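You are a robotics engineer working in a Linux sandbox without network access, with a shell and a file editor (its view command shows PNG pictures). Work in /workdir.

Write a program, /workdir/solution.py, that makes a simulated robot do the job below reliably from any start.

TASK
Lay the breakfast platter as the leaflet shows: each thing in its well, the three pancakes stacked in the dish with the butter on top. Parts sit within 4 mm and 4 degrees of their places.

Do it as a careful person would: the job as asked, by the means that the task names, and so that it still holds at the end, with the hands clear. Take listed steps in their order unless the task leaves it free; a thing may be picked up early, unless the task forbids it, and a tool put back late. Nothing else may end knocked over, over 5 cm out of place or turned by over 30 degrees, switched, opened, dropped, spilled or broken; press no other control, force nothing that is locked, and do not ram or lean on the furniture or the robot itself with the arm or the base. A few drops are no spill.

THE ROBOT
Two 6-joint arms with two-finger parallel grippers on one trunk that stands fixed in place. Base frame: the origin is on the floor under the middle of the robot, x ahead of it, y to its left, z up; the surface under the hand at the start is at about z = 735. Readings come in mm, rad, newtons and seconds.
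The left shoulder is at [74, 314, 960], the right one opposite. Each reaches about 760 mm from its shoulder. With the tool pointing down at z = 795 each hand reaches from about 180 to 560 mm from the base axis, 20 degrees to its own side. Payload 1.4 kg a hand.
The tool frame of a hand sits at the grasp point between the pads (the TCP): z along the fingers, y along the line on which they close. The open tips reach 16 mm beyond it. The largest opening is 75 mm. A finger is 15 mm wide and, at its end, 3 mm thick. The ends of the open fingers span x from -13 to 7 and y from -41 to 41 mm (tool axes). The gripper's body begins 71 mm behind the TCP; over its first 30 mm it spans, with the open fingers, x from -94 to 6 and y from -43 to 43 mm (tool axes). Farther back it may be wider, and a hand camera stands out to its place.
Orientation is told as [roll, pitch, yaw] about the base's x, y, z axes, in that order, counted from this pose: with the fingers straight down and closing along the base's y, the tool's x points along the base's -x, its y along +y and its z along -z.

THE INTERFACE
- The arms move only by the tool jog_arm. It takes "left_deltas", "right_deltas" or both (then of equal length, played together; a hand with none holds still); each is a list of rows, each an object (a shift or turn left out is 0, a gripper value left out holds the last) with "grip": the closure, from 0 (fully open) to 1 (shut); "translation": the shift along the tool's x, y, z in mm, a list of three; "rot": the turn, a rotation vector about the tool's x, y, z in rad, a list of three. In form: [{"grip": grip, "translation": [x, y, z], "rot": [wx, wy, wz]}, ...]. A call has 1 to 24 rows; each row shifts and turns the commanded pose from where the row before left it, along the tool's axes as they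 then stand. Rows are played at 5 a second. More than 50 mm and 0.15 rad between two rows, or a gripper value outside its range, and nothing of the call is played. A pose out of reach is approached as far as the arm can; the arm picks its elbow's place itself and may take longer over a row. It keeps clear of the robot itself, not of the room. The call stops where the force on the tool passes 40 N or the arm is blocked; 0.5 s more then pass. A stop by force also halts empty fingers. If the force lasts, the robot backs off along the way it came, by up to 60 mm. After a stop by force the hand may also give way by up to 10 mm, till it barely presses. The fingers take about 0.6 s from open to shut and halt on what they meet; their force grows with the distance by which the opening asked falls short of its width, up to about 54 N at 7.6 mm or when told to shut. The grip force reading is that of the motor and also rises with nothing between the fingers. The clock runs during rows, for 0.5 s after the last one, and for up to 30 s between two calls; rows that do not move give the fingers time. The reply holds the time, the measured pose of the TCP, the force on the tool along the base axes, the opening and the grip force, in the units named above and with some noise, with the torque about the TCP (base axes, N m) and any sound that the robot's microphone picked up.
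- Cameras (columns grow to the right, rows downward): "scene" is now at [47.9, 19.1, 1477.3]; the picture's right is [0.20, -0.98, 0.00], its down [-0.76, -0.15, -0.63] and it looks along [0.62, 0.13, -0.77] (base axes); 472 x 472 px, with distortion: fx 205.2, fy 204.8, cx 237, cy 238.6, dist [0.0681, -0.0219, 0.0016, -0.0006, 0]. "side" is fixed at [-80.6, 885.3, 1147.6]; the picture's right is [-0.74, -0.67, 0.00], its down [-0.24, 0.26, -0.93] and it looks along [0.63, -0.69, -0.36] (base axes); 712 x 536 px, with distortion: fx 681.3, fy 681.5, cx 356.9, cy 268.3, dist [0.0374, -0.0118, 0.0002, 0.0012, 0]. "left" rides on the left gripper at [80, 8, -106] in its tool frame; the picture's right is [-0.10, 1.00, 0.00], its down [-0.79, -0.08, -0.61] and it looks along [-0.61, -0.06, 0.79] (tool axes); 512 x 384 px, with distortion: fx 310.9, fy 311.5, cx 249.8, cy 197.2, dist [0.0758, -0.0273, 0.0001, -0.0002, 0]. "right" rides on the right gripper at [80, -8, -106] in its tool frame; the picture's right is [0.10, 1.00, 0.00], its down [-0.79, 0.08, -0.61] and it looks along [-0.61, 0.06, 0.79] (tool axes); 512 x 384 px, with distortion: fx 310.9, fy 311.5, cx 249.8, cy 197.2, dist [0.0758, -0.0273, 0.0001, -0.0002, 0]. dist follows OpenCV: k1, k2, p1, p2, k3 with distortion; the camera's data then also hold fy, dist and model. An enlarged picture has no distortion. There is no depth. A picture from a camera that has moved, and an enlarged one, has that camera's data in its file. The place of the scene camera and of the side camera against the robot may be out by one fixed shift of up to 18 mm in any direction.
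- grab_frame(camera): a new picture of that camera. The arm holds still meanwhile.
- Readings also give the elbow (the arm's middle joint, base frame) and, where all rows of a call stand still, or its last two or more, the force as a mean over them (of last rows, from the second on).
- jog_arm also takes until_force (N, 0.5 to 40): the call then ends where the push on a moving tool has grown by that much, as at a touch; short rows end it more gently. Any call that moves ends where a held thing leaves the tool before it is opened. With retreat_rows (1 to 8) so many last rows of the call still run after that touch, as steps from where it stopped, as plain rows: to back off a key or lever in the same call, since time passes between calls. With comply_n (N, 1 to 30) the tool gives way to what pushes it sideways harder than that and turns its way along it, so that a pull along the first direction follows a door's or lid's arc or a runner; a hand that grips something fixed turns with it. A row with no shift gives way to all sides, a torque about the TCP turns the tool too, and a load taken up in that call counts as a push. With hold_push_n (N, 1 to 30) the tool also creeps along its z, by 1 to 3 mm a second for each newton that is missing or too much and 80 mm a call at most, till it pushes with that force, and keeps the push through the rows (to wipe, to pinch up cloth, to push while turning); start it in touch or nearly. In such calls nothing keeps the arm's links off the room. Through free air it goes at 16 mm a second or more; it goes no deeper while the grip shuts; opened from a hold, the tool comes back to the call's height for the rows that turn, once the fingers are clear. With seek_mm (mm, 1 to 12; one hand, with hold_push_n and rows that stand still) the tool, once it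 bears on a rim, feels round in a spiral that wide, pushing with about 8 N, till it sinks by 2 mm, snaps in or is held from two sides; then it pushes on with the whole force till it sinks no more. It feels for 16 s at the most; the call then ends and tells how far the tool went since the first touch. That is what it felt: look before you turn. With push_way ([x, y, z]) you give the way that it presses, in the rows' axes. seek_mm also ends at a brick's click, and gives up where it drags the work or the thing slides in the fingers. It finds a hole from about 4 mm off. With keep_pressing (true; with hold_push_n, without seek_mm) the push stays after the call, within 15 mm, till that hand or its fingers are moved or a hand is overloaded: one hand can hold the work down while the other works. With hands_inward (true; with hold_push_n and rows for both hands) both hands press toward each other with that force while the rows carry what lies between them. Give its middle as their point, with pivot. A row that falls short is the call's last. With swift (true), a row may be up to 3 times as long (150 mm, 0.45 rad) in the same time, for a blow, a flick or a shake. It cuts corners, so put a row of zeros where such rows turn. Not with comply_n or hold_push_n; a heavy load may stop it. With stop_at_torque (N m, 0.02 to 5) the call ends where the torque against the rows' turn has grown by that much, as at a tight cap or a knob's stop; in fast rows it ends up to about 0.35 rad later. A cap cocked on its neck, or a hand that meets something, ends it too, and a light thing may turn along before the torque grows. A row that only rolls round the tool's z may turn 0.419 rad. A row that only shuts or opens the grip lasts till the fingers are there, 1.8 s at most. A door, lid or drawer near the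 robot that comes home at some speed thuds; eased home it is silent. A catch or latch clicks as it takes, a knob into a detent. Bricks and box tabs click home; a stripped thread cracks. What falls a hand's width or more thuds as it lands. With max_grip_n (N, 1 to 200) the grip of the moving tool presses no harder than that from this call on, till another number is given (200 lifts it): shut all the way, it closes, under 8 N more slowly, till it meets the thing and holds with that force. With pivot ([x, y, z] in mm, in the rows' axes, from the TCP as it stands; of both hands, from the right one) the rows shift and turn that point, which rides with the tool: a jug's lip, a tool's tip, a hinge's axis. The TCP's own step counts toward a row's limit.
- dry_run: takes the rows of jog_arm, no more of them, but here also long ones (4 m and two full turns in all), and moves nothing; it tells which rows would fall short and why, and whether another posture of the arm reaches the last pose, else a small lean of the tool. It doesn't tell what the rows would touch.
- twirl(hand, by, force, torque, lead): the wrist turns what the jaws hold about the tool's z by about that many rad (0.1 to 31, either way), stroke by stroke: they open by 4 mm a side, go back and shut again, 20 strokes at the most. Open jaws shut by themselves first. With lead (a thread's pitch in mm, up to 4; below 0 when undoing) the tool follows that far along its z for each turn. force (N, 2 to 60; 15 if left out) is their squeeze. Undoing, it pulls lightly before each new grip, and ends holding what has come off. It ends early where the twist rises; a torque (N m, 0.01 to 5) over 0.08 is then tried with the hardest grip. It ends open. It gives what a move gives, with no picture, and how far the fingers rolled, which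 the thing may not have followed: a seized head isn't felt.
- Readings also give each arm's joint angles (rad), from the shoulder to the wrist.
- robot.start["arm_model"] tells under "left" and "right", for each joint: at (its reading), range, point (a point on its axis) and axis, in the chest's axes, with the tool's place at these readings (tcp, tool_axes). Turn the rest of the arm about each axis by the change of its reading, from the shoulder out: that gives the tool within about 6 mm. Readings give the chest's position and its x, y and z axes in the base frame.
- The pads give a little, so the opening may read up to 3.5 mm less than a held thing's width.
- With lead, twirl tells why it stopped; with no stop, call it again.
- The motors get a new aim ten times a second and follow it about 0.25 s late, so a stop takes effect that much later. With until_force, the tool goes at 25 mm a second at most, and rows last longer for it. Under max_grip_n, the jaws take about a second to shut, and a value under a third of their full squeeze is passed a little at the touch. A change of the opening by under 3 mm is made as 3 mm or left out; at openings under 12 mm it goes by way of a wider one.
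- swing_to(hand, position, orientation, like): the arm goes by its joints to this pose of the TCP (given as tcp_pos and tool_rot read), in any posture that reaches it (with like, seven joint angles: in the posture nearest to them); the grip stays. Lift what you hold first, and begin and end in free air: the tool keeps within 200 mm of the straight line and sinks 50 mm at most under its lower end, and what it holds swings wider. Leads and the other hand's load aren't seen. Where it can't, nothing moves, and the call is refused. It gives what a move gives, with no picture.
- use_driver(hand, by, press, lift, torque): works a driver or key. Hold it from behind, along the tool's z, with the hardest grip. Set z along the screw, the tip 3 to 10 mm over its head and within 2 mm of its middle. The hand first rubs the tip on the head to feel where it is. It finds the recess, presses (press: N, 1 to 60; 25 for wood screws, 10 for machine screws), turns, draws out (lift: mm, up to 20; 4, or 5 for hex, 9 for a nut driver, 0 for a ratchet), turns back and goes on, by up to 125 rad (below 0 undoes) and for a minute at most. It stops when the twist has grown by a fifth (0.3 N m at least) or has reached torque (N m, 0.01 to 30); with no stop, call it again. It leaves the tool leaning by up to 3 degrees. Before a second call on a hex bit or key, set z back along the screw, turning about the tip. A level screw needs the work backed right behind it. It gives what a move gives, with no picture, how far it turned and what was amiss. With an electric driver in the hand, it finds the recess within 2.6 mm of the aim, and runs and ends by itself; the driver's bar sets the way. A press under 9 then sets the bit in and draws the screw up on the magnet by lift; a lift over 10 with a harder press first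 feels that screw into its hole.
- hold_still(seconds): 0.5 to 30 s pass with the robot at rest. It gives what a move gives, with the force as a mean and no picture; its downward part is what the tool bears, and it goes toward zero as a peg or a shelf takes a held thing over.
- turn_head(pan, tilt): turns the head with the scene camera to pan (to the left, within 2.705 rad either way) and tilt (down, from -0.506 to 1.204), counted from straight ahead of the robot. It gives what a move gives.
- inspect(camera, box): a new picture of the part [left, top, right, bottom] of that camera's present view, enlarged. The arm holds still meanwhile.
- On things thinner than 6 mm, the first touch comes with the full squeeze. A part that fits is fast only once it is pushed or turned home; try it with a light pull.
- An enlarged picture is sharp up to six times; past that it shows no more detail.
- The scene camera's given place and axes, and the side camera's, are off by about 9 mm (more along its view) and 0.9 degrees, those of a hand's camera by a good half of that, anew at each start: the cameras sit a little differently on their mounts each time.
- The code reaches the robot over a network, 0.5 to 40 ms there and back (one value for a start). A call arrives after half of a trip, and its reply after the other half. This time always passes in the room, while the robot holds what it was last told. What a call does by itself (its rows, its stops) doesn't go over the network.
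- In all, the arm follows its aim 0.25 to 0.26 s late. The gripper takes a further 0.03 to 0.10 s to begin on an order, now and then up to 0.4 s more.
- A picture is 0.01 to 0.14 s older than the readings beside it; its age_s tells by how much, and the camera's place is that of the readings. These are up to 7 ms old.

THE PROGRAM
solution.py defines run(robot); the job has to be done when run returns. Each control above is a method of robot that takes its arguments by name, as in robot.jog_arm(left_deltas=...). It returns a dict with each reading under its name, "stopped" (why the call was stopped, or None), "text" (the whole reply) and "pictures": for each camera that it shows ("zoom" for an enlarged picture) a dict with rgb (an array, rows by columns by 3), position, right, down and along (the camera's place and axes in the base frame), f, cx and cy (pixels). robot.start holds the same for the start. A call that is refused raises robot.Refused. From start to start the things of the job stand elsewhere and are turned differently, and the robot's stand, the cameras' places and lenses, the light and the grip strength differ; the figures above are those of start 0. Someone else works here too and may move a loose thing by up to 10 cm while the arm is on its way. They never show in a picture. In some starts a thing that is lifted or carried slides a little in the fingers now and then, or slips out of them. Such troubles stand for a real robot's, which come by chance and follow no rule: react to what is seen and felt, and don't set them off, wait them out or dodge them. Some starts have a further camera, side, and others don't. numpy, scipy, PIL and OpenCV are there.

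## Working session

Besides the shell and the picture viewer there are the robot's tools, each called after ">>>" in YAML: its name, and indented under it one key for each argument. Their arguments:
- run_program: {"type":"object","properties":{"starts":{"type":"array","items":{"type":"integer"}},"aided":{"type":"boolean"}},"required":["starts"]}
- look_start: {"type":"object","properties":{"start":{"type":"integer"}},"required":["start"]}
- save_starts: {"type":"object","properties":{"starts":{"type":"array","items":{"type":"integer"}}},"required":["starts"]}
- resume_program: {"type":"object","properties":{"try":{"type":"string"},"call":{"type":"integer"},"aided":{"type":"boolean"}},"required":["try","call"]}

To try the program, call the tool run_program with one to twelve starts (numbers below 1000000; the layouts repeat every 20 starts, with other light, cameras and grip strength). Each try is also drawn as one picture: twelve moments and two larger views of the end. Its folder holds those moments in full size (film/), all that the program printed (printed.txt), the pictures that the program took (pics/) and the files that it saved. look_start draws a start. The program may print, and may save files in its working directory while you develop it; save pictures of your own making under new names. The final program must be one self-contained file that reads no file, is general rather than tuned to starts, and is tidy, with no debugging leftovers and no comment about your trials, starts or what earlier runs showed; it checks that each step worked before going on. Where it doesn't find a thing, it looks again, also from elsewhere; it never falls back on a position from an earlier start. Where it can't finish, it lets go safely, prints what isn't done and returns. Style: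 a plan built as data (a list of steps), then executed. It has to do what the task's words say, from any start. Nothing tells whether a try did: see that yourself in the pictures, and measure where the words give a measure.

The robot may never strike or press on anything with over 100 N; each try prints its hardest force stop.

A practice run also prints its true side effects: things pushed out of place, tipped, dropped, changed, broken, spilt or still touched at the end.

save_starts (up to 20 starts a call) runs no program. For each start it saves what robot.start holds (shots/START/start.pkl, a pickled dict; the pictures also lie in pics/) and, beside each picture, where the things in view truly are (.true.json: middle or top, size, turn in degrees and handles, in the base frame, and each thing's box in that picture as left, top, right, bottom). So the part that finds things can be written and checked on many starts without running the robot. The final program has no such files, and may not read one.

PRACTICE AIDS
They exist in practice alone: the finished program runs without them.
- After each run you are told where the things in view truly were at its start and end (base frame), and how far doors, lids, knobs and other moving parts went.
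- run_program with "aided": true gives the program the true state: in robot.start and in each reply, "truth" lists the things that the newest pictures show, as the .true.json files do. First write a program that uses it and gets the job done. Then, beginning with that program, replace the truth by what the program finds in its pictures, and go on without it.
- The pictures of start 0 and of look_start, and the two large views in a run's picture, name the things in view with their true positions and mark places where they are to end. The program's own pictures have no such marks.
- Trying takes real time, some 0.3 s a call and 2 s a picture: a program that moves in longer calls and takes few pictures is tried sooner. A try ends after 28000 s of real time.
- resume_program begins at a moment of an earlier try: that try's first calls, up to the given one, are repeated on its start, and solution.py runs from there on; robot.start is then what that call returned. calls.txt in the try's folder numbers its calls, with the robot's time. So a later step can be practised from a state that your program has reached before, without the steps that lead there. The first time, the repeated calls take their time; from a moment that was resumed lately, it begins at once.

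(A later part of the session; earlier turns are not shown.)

```bash
cd /workdir/dev && cat src/j_arm.py; sed -n 1,200p src/l_job.py
```

```text
# ---------------------------------------------------------------- moving an arm

FRICTION = np.array([.007, .0055, .012, .0135, .015, .0145])    # how far a moving joint trails its aim,
BURDEN = np.array([0, .0024, 0, 0, 0, 0])                       # how much more for each N m that it bears,
TAUT = np.array([.6, 0, 0, .25, .6, .6])                        # and the share of this that takes up its play at rest
RELUCTANCE = np.array([1.5, 1.2, 2., 1., .6, .7])               # against using each joint for a small correction
JOINT_SETS = np.array(list(product((0, 1), repeat=6)))
LIFTER = np.eye(6)[1]                                           # the joint that raises and lowers the whole arm


def reading(reply, hand):
    return pose(Rotation.from_euler('xyz', reply[hand + '_tool_rot']).as_matrix() @ DOWN, reply[hand + '_tcp_pos'])


def within(across, along, degrees):
    """A leeway for a twist: level and vertical shifts in mm, and turns."""
    return np.array([across, across, along] + [degrees * DEG] * 3)


def closure(opening):
    return float(np.clip(1 - opening / FULL_OPENING, 0, 1))


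class Arm:
    """One arm. All poses that it takes and gives are true poses in the world's frame."""

    def __init__(self, robot, hand):
        self.robot, self.hand = robot, hand
        self.command = reading(robot.start, hand)
        self.model = ArmModel(hand, inverse(self.command) @ View(robot.start['pictures'][hand], hand).told)
        self.offset = np.eye(4)         # a correction of the model that holds near the present pose
        self.in_step = True             # whether `command` is known to be the robot's own
        self.parked = False
        self.sag = np.zeros(6)          # how far the joints would rest from their aims if there were no friction
        self.way = np.zeros(6)          # the way in which each joint last moved
        self.load = self.held = None    # the thing in the hand, and its pose in the tool's frame
        self.load_width = 0.
        self.note(robot.start)

    def note(self, reply):
        self.reply, self.opening = reply, reply[self.hand + '_opening']
        self.joints = joints_for(self.hand, reading(reply, self.hand))[0]

    @property
    def aim(self):
        return joints_for(self.hand, self.command)[0]

    @property
    def q(self):
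        """The joint readings, less the twist that the motors' effort puts into them."""
        return self.joints + self.model.bend(self.joints, self.aim - self.joints) - self.model.bend(self.joints)

    @property
    def tool(self):
        return self.offset @ self.model.tool(self.joints, self.aim - self.joints)

    def near(self, T, angle, distance):
        return angle_between(self.tool, T) < angle and np.linalg.norm((T - self.tool)[:2, 3]) < distance

    # -- talking to the robot

    def jog(self, rows, **options):
        """Play rows; tell whether they were all in reach."""
        self.parked = False
        self.note(self.robot.jog_arm(**{self.hand + '_deltas': rows}, **options))
        stopped, text = self.reply['stopped'], self.reply['text']
        if self.load is not None and (self.opening < self.load_width / 2 - 2 or 'left the tool' in text):
            self.load.pose = self.tool @ self.held
            self.load.lose()
            self.load = self.held = None
            stopped = stopped or 'it lost its load'
        if self.reply['stopped'] or 'out of reach' in text:
            self.command, self.in_step = reading(self.reply, self.hand), bool(self.reply['stopped'])
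            self.get_in_step()
        if stopped or 'leant on' in text:
            raise Trouble(f'the {self.hand} arm stopped: {stopped or "it touched something"}')
        return 'out of reach' not in text

    def get_in_step(self):
        """Give the robot a fresh command, as its own is unknown after a row that fell short."""
        if not self.in_step:
            T = forward(self.hand, self.joints + self.sag)
            try:
                self.note(self.robot.swing_to(
                    hand=self.hand, position=T[:3, 3].tolist(), like=self.reply[self.hand + '_joint angles'],
                    orientation=Rotation.from_matrix(T[:3, :3] @ DOWN).as_euler('xyz').tolist()))
                self.command, self.in_step = T, True
            except self.robot.Refused:
                pass

    def play(self, aims, grip=None):
        """Give the motors one aim after another, a row for each unless the step is too long for one."""
        aims, reached = list(aims), True
        while aims:
            rows = []
            while aims and len(rows) < 24:
                step, change = inverse(self.command) @ forward(self.hand, aims[0]), aims[0] - self.aim
                parts = int(max(np.linalg.norm(step[:3, 3]) / 40, np.linalg.norm(turn_of(step)) / .12, np.abs(change).max() / .2)) + 1
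                T = forward(self.hand, self.aim + change / parts if parts > 1 else aims.pop(0))
                step, self.command = inverse(self.command) @ T, T
                rows.append({'translation': step[:3, 3].tolist(), 'rot': turn_of(step).tolist()})
            if grip is not None:
                rows[0]['grip'], grip = grip, None
            reached = self.jog(rows)
        return reached

    # -- allowing for friction

    def lead(self, q, way):
        """How far the aims have to lead joints at q to move each one its way, or to leave it be."""
        return self.sag + np.where(way, way, TAUT * self.way) * (FRICTION + BURDEN * np.abs(gravity_torque(self.hand, q)))

    def drive(self, path, ways, grip=None):
        """Move the joints along a path, then ease off until friction holds them; tell whether it was all in reach."""
        aims = [q + self.lead(q, way) for q, way in zip(path, ways)]
        self.way = np.where(ways[-1], ways[-1], self.way)
        reached = self.play(aims + aims[-1:] * 2 + [path[-1] + self.lead(path[-1], np.zeros(6))], grip)
        self.get_in_step()
        return reached

    def learn_sag(self, change):
        self.sag = np.clip(self.sag + change, -.06, .06)

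    def follow(self, legs, pace=30., grip=None):
        """Go along legs of tool poses, at about `pace` mm a row."""
        path, ways = [self.q], [np.zeros(6)]
        for leg in legs:
            q = self.model.readings_for(inverse(self.offset) @ leg)
            length = np.maximum(np.linalg.norm(np.diff(leg[:, :3, 3], axis=0), axis=1), 270 * np.abs(np.diff(q, axis=0)).max(1))
            run = np.r_[0, np.cumsum(length)]
            if run[-1] < 1:
                continue
            at = np.linspace(0, run[-1], int(run[-1] / pace) + 2)
            q = np.stack([np.interp(at, run, column) for column in q.T], 1)
            for here, step in zip(q, np.gradient(q, axis=0)):
                path.append(here)
                ways.append(np.where(np.abs(step) > .0015, np.sign(step), ways[-1]))
        if self.drive(path[1:] or path, ways[1:] or ways, grip):
            self.learn_sag(.6 * (path[-1] - self.q) * np.abs(ways[-1]))

    def travel(self, T, room, opening=None, margin=16):
        """Go to a pose by way of free air, opening the fingers to a given width on the way."""
        self.offset = np.eye(4)
        load = None if self.load is None else apply(self.held, self.load.shape.points[:200])
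        legs = way_over(self.model, room, self.tool, within_reach(self.model, T), max(self.opening, opening or 0), load, margin)
        self.follow(legs, 36 if load is None else 28, None if opening is None else closure(opening))

    def go_straight(self, T, grip=None):
        start = self.tool
        step = twist_between(start, T, start[:3, 3])
        path = np.array([twisted(start, s * step, start[:3, 3]) for s in np.linspace(0, 1, 6)])
        self.follow([within_reach(self.model, path)], 10, grip)

    def rise(self, by):
        self.go_straight(shifted(self.tool, by * way_out(self.tool)))

    def miss(self, T, point):
        return twist_between(self.tool, T, apply(self.tool, point))

    def jacobian(self, point):
        """How each joint moves and turns a point in the tool's frame."""
        tool, pivots, axes = chain(self.hand, self.q)
        return np.c_[np.cross(axes, apply(tool, point) - pivots), axes].T

    def correction(self, T, point, leeway, reluctance):
        """Joint steps toward T. No joint goes just where it is told, so as few are used as will do."""
        J, miss = self.jacobian(point) / leeway[:, None], self.miss(T, point) / leeway
        used = J.T * JOINT_SETS[..., None]
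        steps = np.linalg.solve(used @ used.transpose(0, 2, 1) + 200 * np.eye(6), used @ miss[:, None])[..., 0]
        return steps[(((miss - steps @ J.T) ** 2 + 200 * steps ** 2).sum(1) + JOINT_SETS @ reluctance).argmin()]

    def settle(self, T, point, leeway, tries, hover=None):
        """Edge the tool toward T until a point in the tool's frame is near enough; return what that point still lacks.

        With `hover`, a least and a greatest height, stay that far short of T, so that the lifting joint alone can do the rest.
        """
        for attempt in range(tries + 1):
            step = self.correction(T, point, leeway * (1 + attempt / 14), RELUCTANCE - (3 * LIFTER if hover else 0))
            lack, lift = self.miss(T, point)[:3], self.jacobian(point)[:3, 1]
            if hover:
                lack -= lift * lack[2] / lift[2]
                step[1] = 0 if hover[0] < -lift[2] * step[1] < hover[1] else step[1] + np.mean(hover) / lift[2]
            goal, way = self.q + step, np.sign(step)
            if attempt == tries or not step.any() or not self.drive([goal] * 2, [way] * 2):
                break
            stuck = (goal - self.q) * way > np.abs(step) - .0012
            self.learn_sag(.5 * (goal - self.q) * np.abs(way) + .3 * stuck * (self.lead(goal, way) - self.sag) * np.abs(way))
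        log('settle', attempt, bool(hover), self.miss(T, point)[2])
        return lack

    def set_down(self, T, point):
        """Go the last few mm down to T, pressing gently on whatever comes first; return what the point still lacks."""
        lack = self.miss(T, point)[:3]
        for extra in (1.5, 3.5, 5):
            before, step = lack[2], LIFTER * (lack[2] - extra) / self.jacobian(point)[2, 1]
            self.drive([self.q + share * step for share in (.1, .4, .7, 1)], [LIFTER] * 4)
            lack = self.miss(T, point)[:3]
            if lack[2] > -1.2 or (extra > 1.5 and lack[2] < before + 1):
                break
        return lack

    # -- fingers and camera

    def shut(self, force):
        """Close the fingers until they stand still."""
        self.jog([{'grip': 1.}, {}], max_grip_n=force)
        for _ in range(4):
            before = self.opening
            self.jog([{}])
            if before - self.opening < .6:
                break
        self.load_width = self.opening

    def open(self, width):
        self.load = self.held = None
        self.jog([{'grip': closure(width)}, {}])

    def look(self):
        view = View(self.robot.grab_frame(camera=self.hand)['pictures'][self.hand], self.hand)
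        view.pose = self.tool @ self.model.mount()
        view.blockers = [apply(self.tool, hand_triangles(self.opening))]
        view.slack = .3
        if self.load is not None:
            self.load.pose = self.tool @ self.held
        return view


# ---------------------------------------------------------------- doing the job

HEAD_TILT = 1.05
SEARCH_ORDER = ('dish', 'cup', 'napkin', 'pot', 'lid', 'egg cup', 'pancake', 'butter', 'spoon', 'fork', 'cruet', 'egg')
ROUNDS, TRIES = 3, 14
MOST_LEEWAY = 3.7       # mm and degrees
# Where to try for a close fit, in mm along and across the fingers' pads; there is a new look before each round.
PECKS = ([(0, 0), (0, 0)], [(0, 0), (1.5, 0), (-1.5, 0)], [(0, 0), (0, 1.5), (0, -1.5)], [(2, 2), (-2, -2), (-2, 2), (2, -2), (0, 0)])
PADS = np.array([0, 0, 8.])


def log(*a): pass


class Job:
    def __init__(self, robot):
        self.robot, self.world, self.head = robot, None, np.eye(4)
        self.arms = {hand: Arm(robot, hand) for hand in SIDES}
        self.models = {hand: arm.model for hand, arm in self.arms.items()}
        self.steps = [replace(step) for step in PLAN]

    # -- getting ready

    def park(self, arm):
        if not arm.parked:
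            side = SIDES[arm.hand]
            T = arm.model.base() @ pose(rot_z(.9 * side) @ DOWN, (220, 540 * side, 980))
            if self.world is None:
                arm.follow([crossing(arm.model, arm.tool, T, False)])
            else:
                arm.travel(T, Room(self.world), margin=25)
            arm.parked = True

    def use(self, hand):
        """Hand out an arm, with the other one out of its way."""
        self.park(next(arm for arm in self.arms.values() if arm.hand != hand))
        return self.arms[hand]

    def overview(self):
        """The whole table in one sharp picture from the head."""
        for arm in self.arms.values():
            self.park(arm)
        lens = self.robot.start['pictures']['scene']
        size = int(.62 * lens['f'])
        corners = [(int(lens['cx'] + i * (size - 4)), int(lens['cy'] + .42 * lens['f'] - j * (size - 4)))
                   for j in (1, 1.6) for i in (-1.5, -.5, .5)]
        view = mosaic([View(self.robot.inspect(camera='scene', box=[u, v, u + size, v + size])['pictures']['zoom'], 'scene')
                       for u, v in corners])
        view.pose, view.slack = self.head @ view.told, 1.5
        return view

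    def prepare(self):
        self.robot.turn_head(pan=0., tilt=HEAD_TILT)
        for _ in range(3):
            view = self.overview()
            fit = fit_platter(view, search_platter(view, pose(p=(430, 0, PLATTER_TOP)), 200, 15 * DEG), (6, 4, 3, 2, 1.5, 1, 1))
            if fit.match[0] > .7:
                break
        else:
            raise Trouble('the platter is not to be seen')
        centre = view.on_plane(view.project(fit.pose[:3, 3]), PLATTER_TOP)
        self.world = world = World(pose(rot_z(heading(fit.pose)), centre))
        self.head = world.platter @ inverse(fit.pose)
        view.pose = self.head @ view.told
        world.slab.pose = shifted(world.slab.pose, view.pose[:3, 3] - view.told[:3, 3])
        world.wood['scene'] = wood_tone(view, world.platter)
        world.find_boards(view)
        world.find_leaflet(view)
        world.things = sorted((Thing(step.kind) for step in self.steps), key=lambda thing: SEARCH_ORDER.index(thing.kind))
        for thing in world.things:
            self.spot(thing, view)
        world.find_clutter(view)
        for hand in SIDES:
            self.calibrate(self.use(hand))
        world.slab.pose = pose(p=SLAB_CENTRE + np.mean([model.values[0, :3] for model in self.models.values()], 0))
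        for thing in world.things:
            if thing.pose is None:
                with suppress(Trouble):
                    self.find(thing)

    def calibrate(self, arm, count=10):
        """Learn the arm's errors from pictures of the platter, taken in postures as unlike as can be."""
        world, room = self.world, Room(self.world)
        spots = apply(world.platter, np.array([(0., 0, 0), (-40, 90, 0), (-40, -90, 0), (40, 90, 0), (40, -90, 0)]))
        options = [viewpoints(arm.model, room, spot, 265, tilts((0, 1), (18, 6), (36, 10)), 45) for spot in spots]
        T, q, cost = (np.concatenate(column) for column in zip(*options))
        q, novelty, waiting, tones = q * (2, 1.5, 1, 1, 1.5, .7), 2 - cost + T[:, 2, 2] * -.1, [], []
        for _ in range(count + 6):
            chosen = novelty.argmax()
            novelty = np.minimum(novelty, np.linalg.norm(q - q[chosen], axis=1) - .3 * cost)
            novelty[chosen] = -np.inf
            arm.travel(T[chosen], room, FULL_OPENING, 45)
            waiting.append((arm.look(), arm.joints, arm.aim - arm.joints))
            for sighting in waiting[::-1]:
                view, joints, drive = sighting
                view.pose = arm.model.tool(joints, drive) @ arm.model.mount()
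                view.blockers = []
                fit = fit_platter(view, search_platter(view, world.platter, 60, 9 * DEG), (8, 6, 5, 4, 3, 2, 1.5, 1, .7))
                if fit.match[0] < .75 or fit.sight[0] < .2:
                    break
                waiting.pop()
                tones.append(wood_tone(view, fit.pose))
                log('cal', arm.hand, fit.pose[:3, 3] - world.platter[:3, 3])
                lever = np.eye(6)
                lever[:3, 3:] = np.cross(np.eye(3), view.pose[:3, 3] - fit.pose[:3, 3])
                arm.model.learn(joints, drive, world.platter @ inverse(fit.pose) @ view.pose, lever.T @ fit.information @ lever)
            if len(tones) >= count:
                break
        if len(tones) < 5:
            raise Trouble(f'the {arm.hand} camera does not make out the platter')
        world.wood[arm.hand] = np.median(tones, 0)

    # -- finding and measuring

    def spot(self, thing, view):
        """Search a picture for a lost thing."""
        world = self.world
        world.mark_wells(view)
        fit = world.search(thing, view)
        if fit is not None and fit.grade > .3:
            fit = world.refine(thing, fit.pose, [view])
        log('spot', thing.kind, fit)
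        far = view.camera == 'scene'
        if fit is not None and fit.grade > (FOUND if far else CLEAR):
            view.slack = 2.
            thing.pose, thing.views = fit.pose, [view]
            thing.mirages += [fit.pose[:3, 3]] * far
            if world.near_seat(thing, fit.pose):
                with suppress(Trouble):
                    self.study(thing)

    def survey(self):
        """See from the head whether all is where it is thought to be; look closer at what is not, and search for what is lost."""
        world, view = self.world, self.overview()
        fit = self.platter_in(view)
        if fit is not None:
            self.follow_platter(fit.pose)
            view.pose = world.platter @ inverse(fit.pose) @ view.pose
        world.mark_wells(view)
        steady = []
        for thing in sorted(world.others(), key=lambda thing: -thing.pose[2, 3]):
            before = thing.pose
            if not any(other in steady for other in world.upon(thing)) and not world.confirms(thing, view):
                with suppress(Trouble):
                    thing.views = []
                    self.study(thing)
            if thing.pose is not None and np.linalg.norm((thing.pose - before)[:3, 3]) < 3:
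                steady.append(thing)
        for thing in world.things:
            if thing.pose is None:
                self.spot(thing, view)

    def find(self, thing):
        """Look for a lost thing from the head, then with the hands' cameras, nearest to where it last was first."""
        self.survey()
        x, y = self.world.platter[:2, 3]
        spots = [np.array([max(x + dx, 200), y + dy, BOARD_TOP]) for dx in (-170, 10, 170) for dy in range(-450, 451, 180)]
        origin = np.array([0, y + 400 * (1 if thing.kind in LEFT_KINDS else -1), 0]) if thing.last_seen is None else thing.last_seen
        for spot in sorted(spots + [origin] * (thing.last_seen is not None), key=lambda spot: np.linalg.norm((spot - origin)[:2])):
            if thing.pose is None:
                with suppress(Trouble):
                    self.spot(thing, self.look_at(np.r_[spot[:2], BOARD_TOP], 300))
        if thing.pose is None:
            thing.mirages = []
            raise Hopeless(f'the {thing.kind} is nowhere to be seen')

    def look_at(self, point, distance, thing=None, unlike=()):
        """A hand's picture of a point or a thing: from above, or from a direction unlike those of some earlier pictures."""
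        world, room, best = self.world, Room(self.world), (np.inf,)
        leans = np.array(tilts((0, 1), (15, 6), (30, 10), (45, 12), (58, 14)))
        ways = leans[:, :, 2]
        costs = 3 * (np.max([(ways @ unit(view.pose[:3, 3] - point)) ** 2 for view in unlike], 0) if unlike else 1 - ways[:, 2])
        if thing is not None:
            surface = apply(thing.pose, thing.shape.points[:60])
            costs += [-6 * unhidden(eye, surface, world.hiding(eye, point, thing.shape.radius, thing)).mean() for eye in point + distance * ways]
        for hand, arm in self.arms.items():
            T, _, cost = viewpoints(arm.model, room, point, distance, leans)
            cost += .6 * arm.parked + costs[(((T @ arm.model.mount())[:, :3, 3] - point) @ ways.T).argmax(1)]
            if len(cost) and cost.min() < best[0]:
                best = (cost.min(), hand, T[cost.argmin()])
        if not np.isfinite(best[0]):
            raise Trouble('no camera can get there')
        arm = self.use(best[1])
        arm.travel(best[2], room, FULL_OPENING)
        view = arm.look()
        self.anchor(arm, view)
        return view

    def platter_in(self, view):
        """The fit of the platter in a picture; None if too little of it shows."""
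        world, reaches = self.world, (5, 4, 3, 2, 1.5, 1, .7)
        hiding = view.blockers + [thing.triangles() for thing in world.others() if world.on_platter(thing.pose, 60)]
        if view.sees(apply(world.platter, PLATTER_EDGES[0]), hiding).sum() < 30:
            return None
        fit = fit_platter(view, world.platter, reaches, hiding, lambda T: pull_toward(T, world.platter, 2.5, .25 * DEG))
        if fit.match[0] > .55:
            return fit
        start = search_platter(view, world.platter, 110, 21 * DEG)
```

```bash
cd /workdir/dev && sed -n 201,600p src/l_job.py
```

```text
        other = fit_platter(view, start, reaches, view.blockers, lambda T: pull_toward(T, start, 3, .6 * DEG))
        log('platter?', fit.match, other.match, (other.pose - world.platter)[:3, 3])
        return other if other.match[0] > .7 else None

    def follow_platter(self, T):
        change = twist_between(self.world.platter, T, T[:3, 3])
        log('anchor', change[:3], change[3:] / DEG)
        if np.linalg.norm(change[:2]) > 5 or abs(change[5]) > 1.2 * DEG:
            self.world.move_platter(T)

    def anchor(self, arm, view):
        """Where a hand's picture shows the platter, let that correct the hand's pose, or the platter's if it has moved."""
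        fit = self.platter_in(view)
        if fit is not None:
            self.follow_platter(fit.pose)
            correction = self.world.platter @ inverse(fit.pose)
            arm.offset, view.pose = correction @ arm.offset, correction @ view.pose
            view.blockers = [apply(correction, triangles) for triangles in view.blockers]
            if arm.load is not None:
                arm.load.pose = arm.tool @ arm.held

    def measure(self, thing, view):
        """Bring a thing's pose up to date with a hand's picture of it."""
        world = self.world
        world.mark_wells(view)
        fit = world.locate(thing, view)
        if fit.sight[0] < .2:
            return
        views = thing.views[-2:] + [view]
        joint = world.refine(thing, fit.pose, views)
        if len(views) > 1 and (joint.match[-1] < fit.match[0] - .15 or min(joint.match) < .4):
            views = [view]
            joint = world.refine(thing, fit.pose, views)
        log('measure', thing, joint)
        if fit.grade < .4 or max(fit.grade, joint.grade) < LEAST_GRADE.get(thing.kind, FOUND):
            log('missing', thing, fit)
            thing.lose()
            raise Trouble(f'the {thing.kind} is not where it was')
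        view.slack = .5 if world.on_platter(joint.pose) else 1.5
        thing.pose, thing.views = joint.pose, views

    def study(self, thing):
        """Measure a thing from two sides; it takes three to tell which way an egg points."""
        for _ in range(3):
            if sum(view.camera != 'scene' for view in thing.views) < (3 if thing.kind == 'egg' else 2):
                self.measure(thing, self.look_at(thing.pose[:3, 3], 140 + 2 * max(thing.shape.radius / 1.5, 25), thing, thing.views))

    def measure_held(self, arm, view):
        """Measure how the load sits in the fingers."""
        world, thing, tool, expected = self.world, arm.load, arm.tool, arm.load.pose
        pads, axes = apply(tool, PADS), tool[:3, :3]
        shape = thing.shape.squeezed(arm.held[1, :3], min((arm.opening + 1) / 56, 1)) if thing.kind in SQUASH else thing.shape
        world.mark_wells(view)

        def fit_from(start, give):
            def prior(T):
                leeway = np.array([1.5 * give, .8, .8 * give, DEG, 2.5 * DEG * give, DEG])
                weights, lever = np.kron(np.eye(2), axes.T) / leeway[:, None], np.eye(6)
                lever[:3, 3:] = np.cross(np.eye(3), T[:3, 3] - pads)
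                return weights @ lever, weights @ twist_between(T, start, pads)
            return world.fit(thing, start, [view], (4, 3, 2, 1.5, 1, 1), prior, shape, fussy=.15)

        def between_pads(T):
            x, y, z = apply(inverse(tool) @ T, shape.points).T
            return ((np.abs(x) < 6) & (np.abs(y) > arm.opening / 2 - 1.5) & (np.abs(z) < 14)).any()

        def evidence(fit):
            uv = view.project(outline(shape, fit.pose, view, view.blockers, 400)[0])
            return fit.contrast * len(np.unique(uv // 6, axis=0)) ** .6 * fit.colour ** .3
        fit = fit_from(expected, .8)
        if fit.merit < 1.2 and thing.kind not in RIVALS:
            slips = [twisted(expected, np.r_[-z * UP, axes[:, 1] * a * DEG], pads) for z in range(0, 29, 5) for a in range(-24, 25, 12)]
            others = [fit_from(T, 2.) for T in slips if between_pads(T)]
            other = max((other for other in others if between_pads(other.pose)), key=evidence, default=fit)
            fit = other if evidence(other) > 1.22 * evidence(fit) else fit
        change = twist_between(expected, fit.pose, pads)
        log('held', thing, fit, change[:3] @ axes, change[3:] @ axes / DEG)
        if fit.grade > .3:
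            thing.pose, arm.held = fit.pose, inverse(tool) @ fit.pose

    # -- moving things

    def below(self, step):
        """The step whose thing this step's thing rests on, if any."""
        earlier = [other for other in self.steps[:self.steps.index(step)] if other.well == step.well]
        return earlier[-1] if earlier else None

    def place_of(self, step):
        return self.world.platter @ step.seat

    def goal(self, step):
        """Where to let go: what goes into or onto another thing follows that thing's small offset."""
        T, below = shifted(self.place_of(step), step.let_go * UP), self.below(step)
        if below is not None:
            share = .5 if step.well == 'dish' else 1.
            T = shifted(T, share * (below.thing.pose - self.place_of(below))[:3, 3] * (1, 1, 0))
        return T

    def error(self, step):
        """How far a step's thing is from its place: a shift in mm and a turn in degrees."""
        T, place = step.thing.pose, self.place_of(step)
        if step.kind in ('napkin', 'pancake'):
            angle = np.arccos(min(abs(T[:3, 2] @ place[:3, 2]), 1))
        else:
            angle = angle_between(T, place @ symmetries(step.kind, 360)).min()
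        return (T - place)[:3, 3], angle / DEG

    def done(self, step):
        if step.thing is None or step.thing.pose is None:
            return False
        shift, angle = self.error(step)
        return max(np.linalg.norm(shift), angle) < step.leeway

    def hover(self, arm, T, room, least, opening):
        """A pose above T at which the hand is clear of everything."""
        for height in range(least, 200, 10):
            above = within_reach(arm.model, shifted(T, height * way_out(T)))
            if room.hand_gap(arm.hand, posture(arm.model, above)[0], above, opening, 6) > 10:
                break
        return above

    def approach(self, thing, step):
        """Plan a move, and look at its thing from over the grasp until the plan stands; None if no move is needed after all."""
        world, ready = self.world, None
        for _ in range(5):
            if thing.kind == 'egg':
                self.study(thing)
            if thing is step.thing and self.done(step):
                return None
            move = plan_move(world, self.models, thing, self.goal(step) if thing is step.thing else None, ready)
            arm, T = self.use(move.hand), thing.pose @ move.grasp
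            if ready and ready[0] == move.hand and arm.near(T, .3, 30):
                return move
            room = Room(world)
            arm.travel(self.hover(arm, T, room, 55, FULL_OPENING), room, FULL_OPENING)
            view, ready = arm.look(), (move.hand, arm.tool)
            if world.on_platter(thing.pose):
                self.anchor(arm, view)
            self.measure(thing, view)
        raise Trouble(f'no steady view of the {thing.kind}')

    def pick(self, thing, move):
        """Close the fingers on a thing and lift it; return the tool's pose at the grasp."""
        world, arm, T = self.world, self.arms[move.hand], thing.pose @ move.grasp
        room, q = Room(world, thing), posture(arm.model, T)[0]
        choices = [(min(move.width + spare, FULL_OPENING), margin) for spare, margin in ((22, 6), (18, 3), (13, 2), (9, 2))]
        opening = next((width for width, margin in choices if room.hand_gap(arm.hand, q, T, width, margin) > .8), move.width + 7)
        world.failures.append((arm.hand, T))
        above = self.hover(arm, T, Room(world), 20, opening)
        arm.go_straight(above, closure(opening))
        arm.settle(above, PADS, within(1.5, 5, 2.5), 3)
        arm.go_straight(shifted(T, 2 * way_out(T)))
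        miss = arm.settle(T, PADS, within(1, 1, 1.5), 10)
        if np.linalg.norm(miss) > 5:
            raise Trouble(f'the fingers did not get down around the {thing.kind}')
        arm.shut(GRASPS[thing.kind].force)
        log('pick', thing.kind, move.hand, move.cost, move.final, 'tilt', np.arccos(-T[2, 2]) / DEG, 'open', opening, 'miss', miss, 'opening', arm.opening, arm.reply[arm.hand + '_finger_force'])
        thing.views, thing.mirages = [], []
        if not -SQUASH.get(thing.kind, min(5.5, .65 * move.width)) < arm.opening - move.width < 6:
            raise Trouble(f'the fingers did not close on the {thing.kind} as expected')
        off, T = inverse(arm.tool) @ T, arm.tool
        arm.load, arm.held = thing, pose(rot_y(turn_of(off)[1]), off[:3, 3] * (1, 0, 1)) @ move.held
        arm.rise(25)
        world.failures.pop()
        return T

    def release_pose(self, arm, target, room, steady):
        """The tool's pose that brings the load to a target, or to just above it.

        The load is turned as suits the arm best, and if `steady`, as little as may be.
        """
        T = target @ symmetries(arm.load.kind, 72) @ inverse(arm.held)
        T = np.concatenate([shifted(T, lift * UP) for lift in (0, 1.5, 3, 5)])
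        cost = strain(arm.model, T, arm.opening, room) + 1.5 * (T[:, 2, 3] - T[0, 2, 3])
        cost += steady * np.minimum(4 * angle_between(arm.tool, T), 2)
        if not np.isfinite(cost).any():
            raise Trouble(f'the {arm.load.kind} cannot be put there the way it is held')
        return T[cost.argmin()]

    def deliver(self, arm, target, step=None):
        """Carry the load to a resting place or to a step's goal, measure how it hangs over that, and set it down."""
        looks, rounds = 0, list(PECKS)
        for _ in range(6 + 2 * len(PECKS)):
            room = Room(self.world, arm.load)
            T = self.release_pose(arm, self.goal(step) if step else target, room, looks > 0)
            depth = max(step.sinks - (T @ arm.held - self.place_of(step))[2, 3], 0) if step else 0
            if not (looks and arm.near(T, .2, 20)):
                arm.travel(shifted(T, (SLIDE + 8) * UP), room)
                looks = 1
            elif looks == 1 and step:
                arm.go_straight(shifted(T, (depth + 7) * UP))
                looks = 2
            elif self.lower(arm, T, depth, rounds.pop(0)) or not rounds:
                return
            else:
                arm.go_straight(shifted(T, (depth + 9) * UP))
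            view = arm.look()
            self.anchor(arm, view)
            self.measure_held(arm, view)
        raise Trouble(f'the {arm.load.kind} does not stay put in the fingers')

    def lower(self, arm, T, depth, pecks):
        """Lower the load until the tool is at T, which takes it `depth` mm into a close fit; tell whether it got past the rim."""
        load = apply(T @ arm.held, arm.load.shape.vertices)
        foot = apply(inverse(T), np.r_[(T @ arm.held)[:2, 3], load[:, 2].min()])
        across = unit(T[:3, 1] * (1, 1, 0))
        leeway = within(.6, 1, .8 if arm.load.shape.radius > 60 else 1.5)
        self.world.failures.append((arm.hand, T))
        if arm.miss(T, foot)[2] < -depth - 14:
            arm.go_straight(shifted(T, (depth + 6) * UP))
        for x, y in pecks:
            aim = shifted(T, x * np.cross(across, UP) + y * across)
            miss = arm.settle(shifted(aim, max(depth - 1, 0) * UP), foot, leeway, 16, hover=(3, 9))
            if np.linalg.norm(miss) > 4:
                raise Trouble(f'the {arm.load.kind} does not get over its place')
            log('above', miss)
            miss = arm.set_down(aim, foot)
            log('down', miss, depth)
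            home = miss[2] > -.6 * depth or depth < 3
            if home:
                break
        self.world.failures.pop()
        return home

    def put(self, move, step, origin, grasp):
        """Set the load down as planned; failing that, back where it came from. Then let go and see where it is."""
        arm, thing = self.arms[move.hand], self.arms[move.hand].load
        for target, goal_of in ((move.target, step if move.final else None), (origin, None)):
            try:
                self.deliver(arm, target, goal_of)
                break
            except Trouble as trouble:
                if arm.load is None:
                    raise
                print(f'{step.kind}: {trouble}')
                self.world.failures.append((arm.hand, grasp))
                arm.rise(20)
        else:
            arm.travel(shifted(grasp, 25 * UP), Room(self.world, thing))
            arm.go_straight(grasp)
        self.let_go(arm)
        view = arm.look()
        self.anchor(arm, view)
        self.measure(thing, view)
        if move.final:
            step.leeway = min(step.leeway + .3, MOST_LEEWAY)
            self.study(thing)

    def let_go(self, arm):
        """Open the fingers as far as there is room, and take the hand up and away."""
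        thing, T, width = arm.load, arm.tool, max(arm.opening, GRASPS[arm.load.kind].width.min())
        thing.pose, room = T @ arm.held, Room(self.world, thing)
        spare = next((spare for spare in (16, 12, 8) if room.hand_gap(arm.hand, arm.q, shifted(T, 2 * UP), width + spare, 2) > .8), 6)
        arm.open(max(width + spare, 13))
        log('opened', spare, (arm.tool - T)[:3, 3])
        arm.go_straight(self.hover(arm, T, Room(self.world), 70 if thing.shape.radius > 60 else 55, FULL_OPENING))
        arm.open(FULL_OPENING)

    def in_the_way(self, step):
        """The topmost thing, if any, that lies on this step's thing or on its place."""
        earlier = [other.thing for other in self.steps[:self.steps.index(step)] if other.well == step.well or self.done(other)]
        thing, found = step.thing, []
        for T, level in ((thing.pose, thing.pose[2, 3]), (self.place_of(step), 0)):
            covered = np.zeros(GRID.shape[0] * GRID.shape[1], bool)
            covered[cells(apply(T, thing.shape.points))] = True
            found += [other for other in self.world.others(thing) if other not in earlier
                      and other.pose[2, 3] > level and covered[cells(other.points())].sum() > 120]
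        return max(found, key=lambda other: other.pose[2, 3], default=None)

    def neighbour(self, thing):
        """The nearest thing, if any, that may keep the hand from a thing and is not in its place yet."""
        placed = [step.thing for step in self.steps if self.done(step)]
        distances = {other: np.linalg.norm((other.pose - thing.pose)[:2, 3]) - other.shape.radius
                     for other in self.world.others(thing) if other not in placed}
        return min((other for other in distances if distances[other] < 100), key=distances.get, default=None)

    def assign(self, step):
        """Give a step the nearest thing of its kind that no earlier step has."""
        taken, place = [other.thing for other in self.steps[:self.steps.index(step)]], self.place_of(step)
        free = [thing for thing in self.world.things if thing.kind == step.kind and thing not in taken]
        step.thing = min(free, key=lambda thing: np.inf if thing.pose is None else np.linalg.norm((thing.pose - place)[:3, 3]))
        step.thing.seat = step.seat

    def next_step(self):
        """The first step that is not done, or no longer, and that can be tried."""
        for step in self.steps:
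            self.assign(step)
            below = self.below(step)
            if self.done(step):
                step.leeway = MOST_LEEWAY
            elif step.tries > 0 and (below is None or self.done(below)):
                return step
        return None

    def work_on(self, step):
        """Search for a step's thing, clear the way for it, or move it toward its place."""
        thing = step.thing
        step.tries -= 1
        try:
            if thing.pose is None:
                self.find(thing)
                return
            thing = self.in_the_way(step) or (step.dead_ends > 1 and self.neighbour(thing)) or thing
            step.dead_ends = min(step.dead_ends, 1) if thing is step.thing else 0
            move = self.approach(thing, step)
            if move is not None:
                origin = thing.pose
                self.put(move, step, origin, self.pick(thing, move))
            log('error', step.kind, *self.error(step))
        except Trouble as trouble:
            print(f'{step.kind}: {trouble}')
            self.recover()
            if isinstance(trouble, Hopeless):
                step.tries, step.dead_ends, step.leeway = step.tries - 2, step.dead_ends + 1, MOST_LEEWAY
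                self.look_again(thing)

    def look_again(self, thing):
        """Measure a thing and what is around it afresh; if no hand's camera gets to see it, it counts as lost."""
        if thing.pose is None:
            return
        thing.views = []
        with suppress(Trouble):
            self.study(thing)
            self.survey()
        if thing.pose is not None and not thing.views:
            thing.lose()

    def recover(self):
        """Free the hands and bring them into open air; a load is first lowered onto what is under it."""
        for arm in self.arms.values():
            if not arm.parked:
                with suppress(Trouble):
                    if arm.load is not None:
                        thing, bottom = arm.load, apply(arm.tool @ arm.held, arm.load.shape.points)
                        arm.go_straight(shifted(arm.tool, -max(Room(self.world, thing).gap(bottom, 0), 0) * UP))
                        thing.pose = arm.tool @ arm.held
                with suppress(Trouble):
                    arm.open(min(arm.opening + 14, FULL_OPENING))
                    arm.rise(60)

    def lay(self):
        """Go through the plan, and again if a look at the whole shows that something is amiss."""
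        for _ in range(ROUNDS):
            for step in self.steps:
                step.tries = TRIES
            for step in iter(self.next_step, None):
                self.work_on(step)
            with suppress(Trouble):
                self.survey()
            if all(self.done(step) for step in self.steps):
                break

    def finish(self):
        self.recover()
        for arm in self.arms.values():
            with suppress(Trouble):
                self.park(arm)
        undone = [step.kind for step in self.steps if not self.done(step)]
        print('Not in its place: ' + ', '.join(undone) if undone else 'The platter is laid.')


SQUASH = {'pancake': 17}      # how far soft food gives between the pads
LEFT_KINDS = ('dish', 'pancake', 'butter', 'egg cup', 'egg')


def symmetries(kind, steps):
    """Turns about a thing's own axis that make no difference to the job."""
    count = len(GRASPS[kind].poses)
    return pose(rot_z(around(steps if count > 4 else count)))


def run(robot):
    job = Job(robot)
    try:
        job.prepare()
        job.lay()
    except (Trouble, robot.Refused) as trouble:
        print(f'Giving up: {trouble}')
    job.finish()
```

```bash
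cd /workdir/dev && cp -r src /workdir/dev/src029 && for n in 120 130 140; do echo $n $(cat src/*.py | grep -v 'log(' | awk -v n=$n 'length>n' | wc -l); done; cat ed.py; cat hook.py | head -40; python -c "import pyflakes" ; python -c "import pycodestyle"
```

```text
120 87
130 30
140 12
def edit(p,*pairs):
    p='/workdir/dev/src/'+p; s=open(p).read()
    for a,b in pairs:
        if isinstance(a,tuple): i=s.index(a[0]); a=s[i:s.index(a[1],i+1) if a[1] else None]
        assert s.count(a)==1,(s.count(a),a)
        s=s.replace(a,b)
    open(p,'w').write(s)


# ---- dev hook
import pickle, time, traceback, sys
np.set_printoptions(precision=1, suppress=True, linewidth=220)
CALLS = []; LINES = []; REPLAY = False
def fmt(a):
    if isinstance(a, Thing): return a.kind
    if isinstance(a, Fit): return 'p%s z%s g%.2f m%s s%s' % (a.pose[:3, 3], np.array2string(a.pose[:3, 2], precision=2), a.grade, ','.join('%.2f' % x for x in a.match), ','.join('%.2f' % x for x in a.sight))
    if isinstance(a, (float, np.floating)): return '%.2f' % a
    if isinstance(a, tuple): return ' '.join(map(fmt, a))
    return str(a)
def log(*a): LINES.append('[%d] ' % len(CALLS) + ' '.join(map(fmt, a)))
_print = print
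def print(*a): log('PRINT', *a); _print(*a)
class Spy:
    def __init__(s, robot): s.r = robot; s.start = robot.start; s.Refused = robot.Refused
    def __getattr__(s, name):
        def call(**k):
            try: r = getattr(s.r, name)(**k)
            except s.r.Refused as e: CALLS.append((name, k, {'refused': str(e)})); raise
            d = dict(r); d['pictures'] = {c: dict(p, rgb=cv2.imencode('.png', np.ascontiguousarray(p['rgb']))[1]) for c, p in (r.get('pictures') or {}).items()}
            CALLS.append((name, k, d)); return r
        return call
_run = run
def run(robot):
    t0 = time.time()
    try: _run(Spy(robot))
    except Exception: log(traceback.format_exc()); _print(traceback.format_exc()[-900:])
    log('end', 'real %.0f' % (time.time() - t0), 'MB', __import__('resource').getrusage(0).ru_maxrss // 1024)
    if not REPLAY:
        pickle.dump((dict(robot.start), CALLS), open('calls.pkl', 'wb')); open('log.txt', 'w').write('\n'.join(LINES) + '\n')Traceback (most recent call last):
  File "<string>", line 1, in <module>
    import pyflakes
ModuleNotFoundError: No module named 'pyflakes'
Traceback (most recent call last):
  File "<string>", line 1, in <module>
    import pycodestyle
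ModuleNotFoundError: No module named 'pycodestyle'
```

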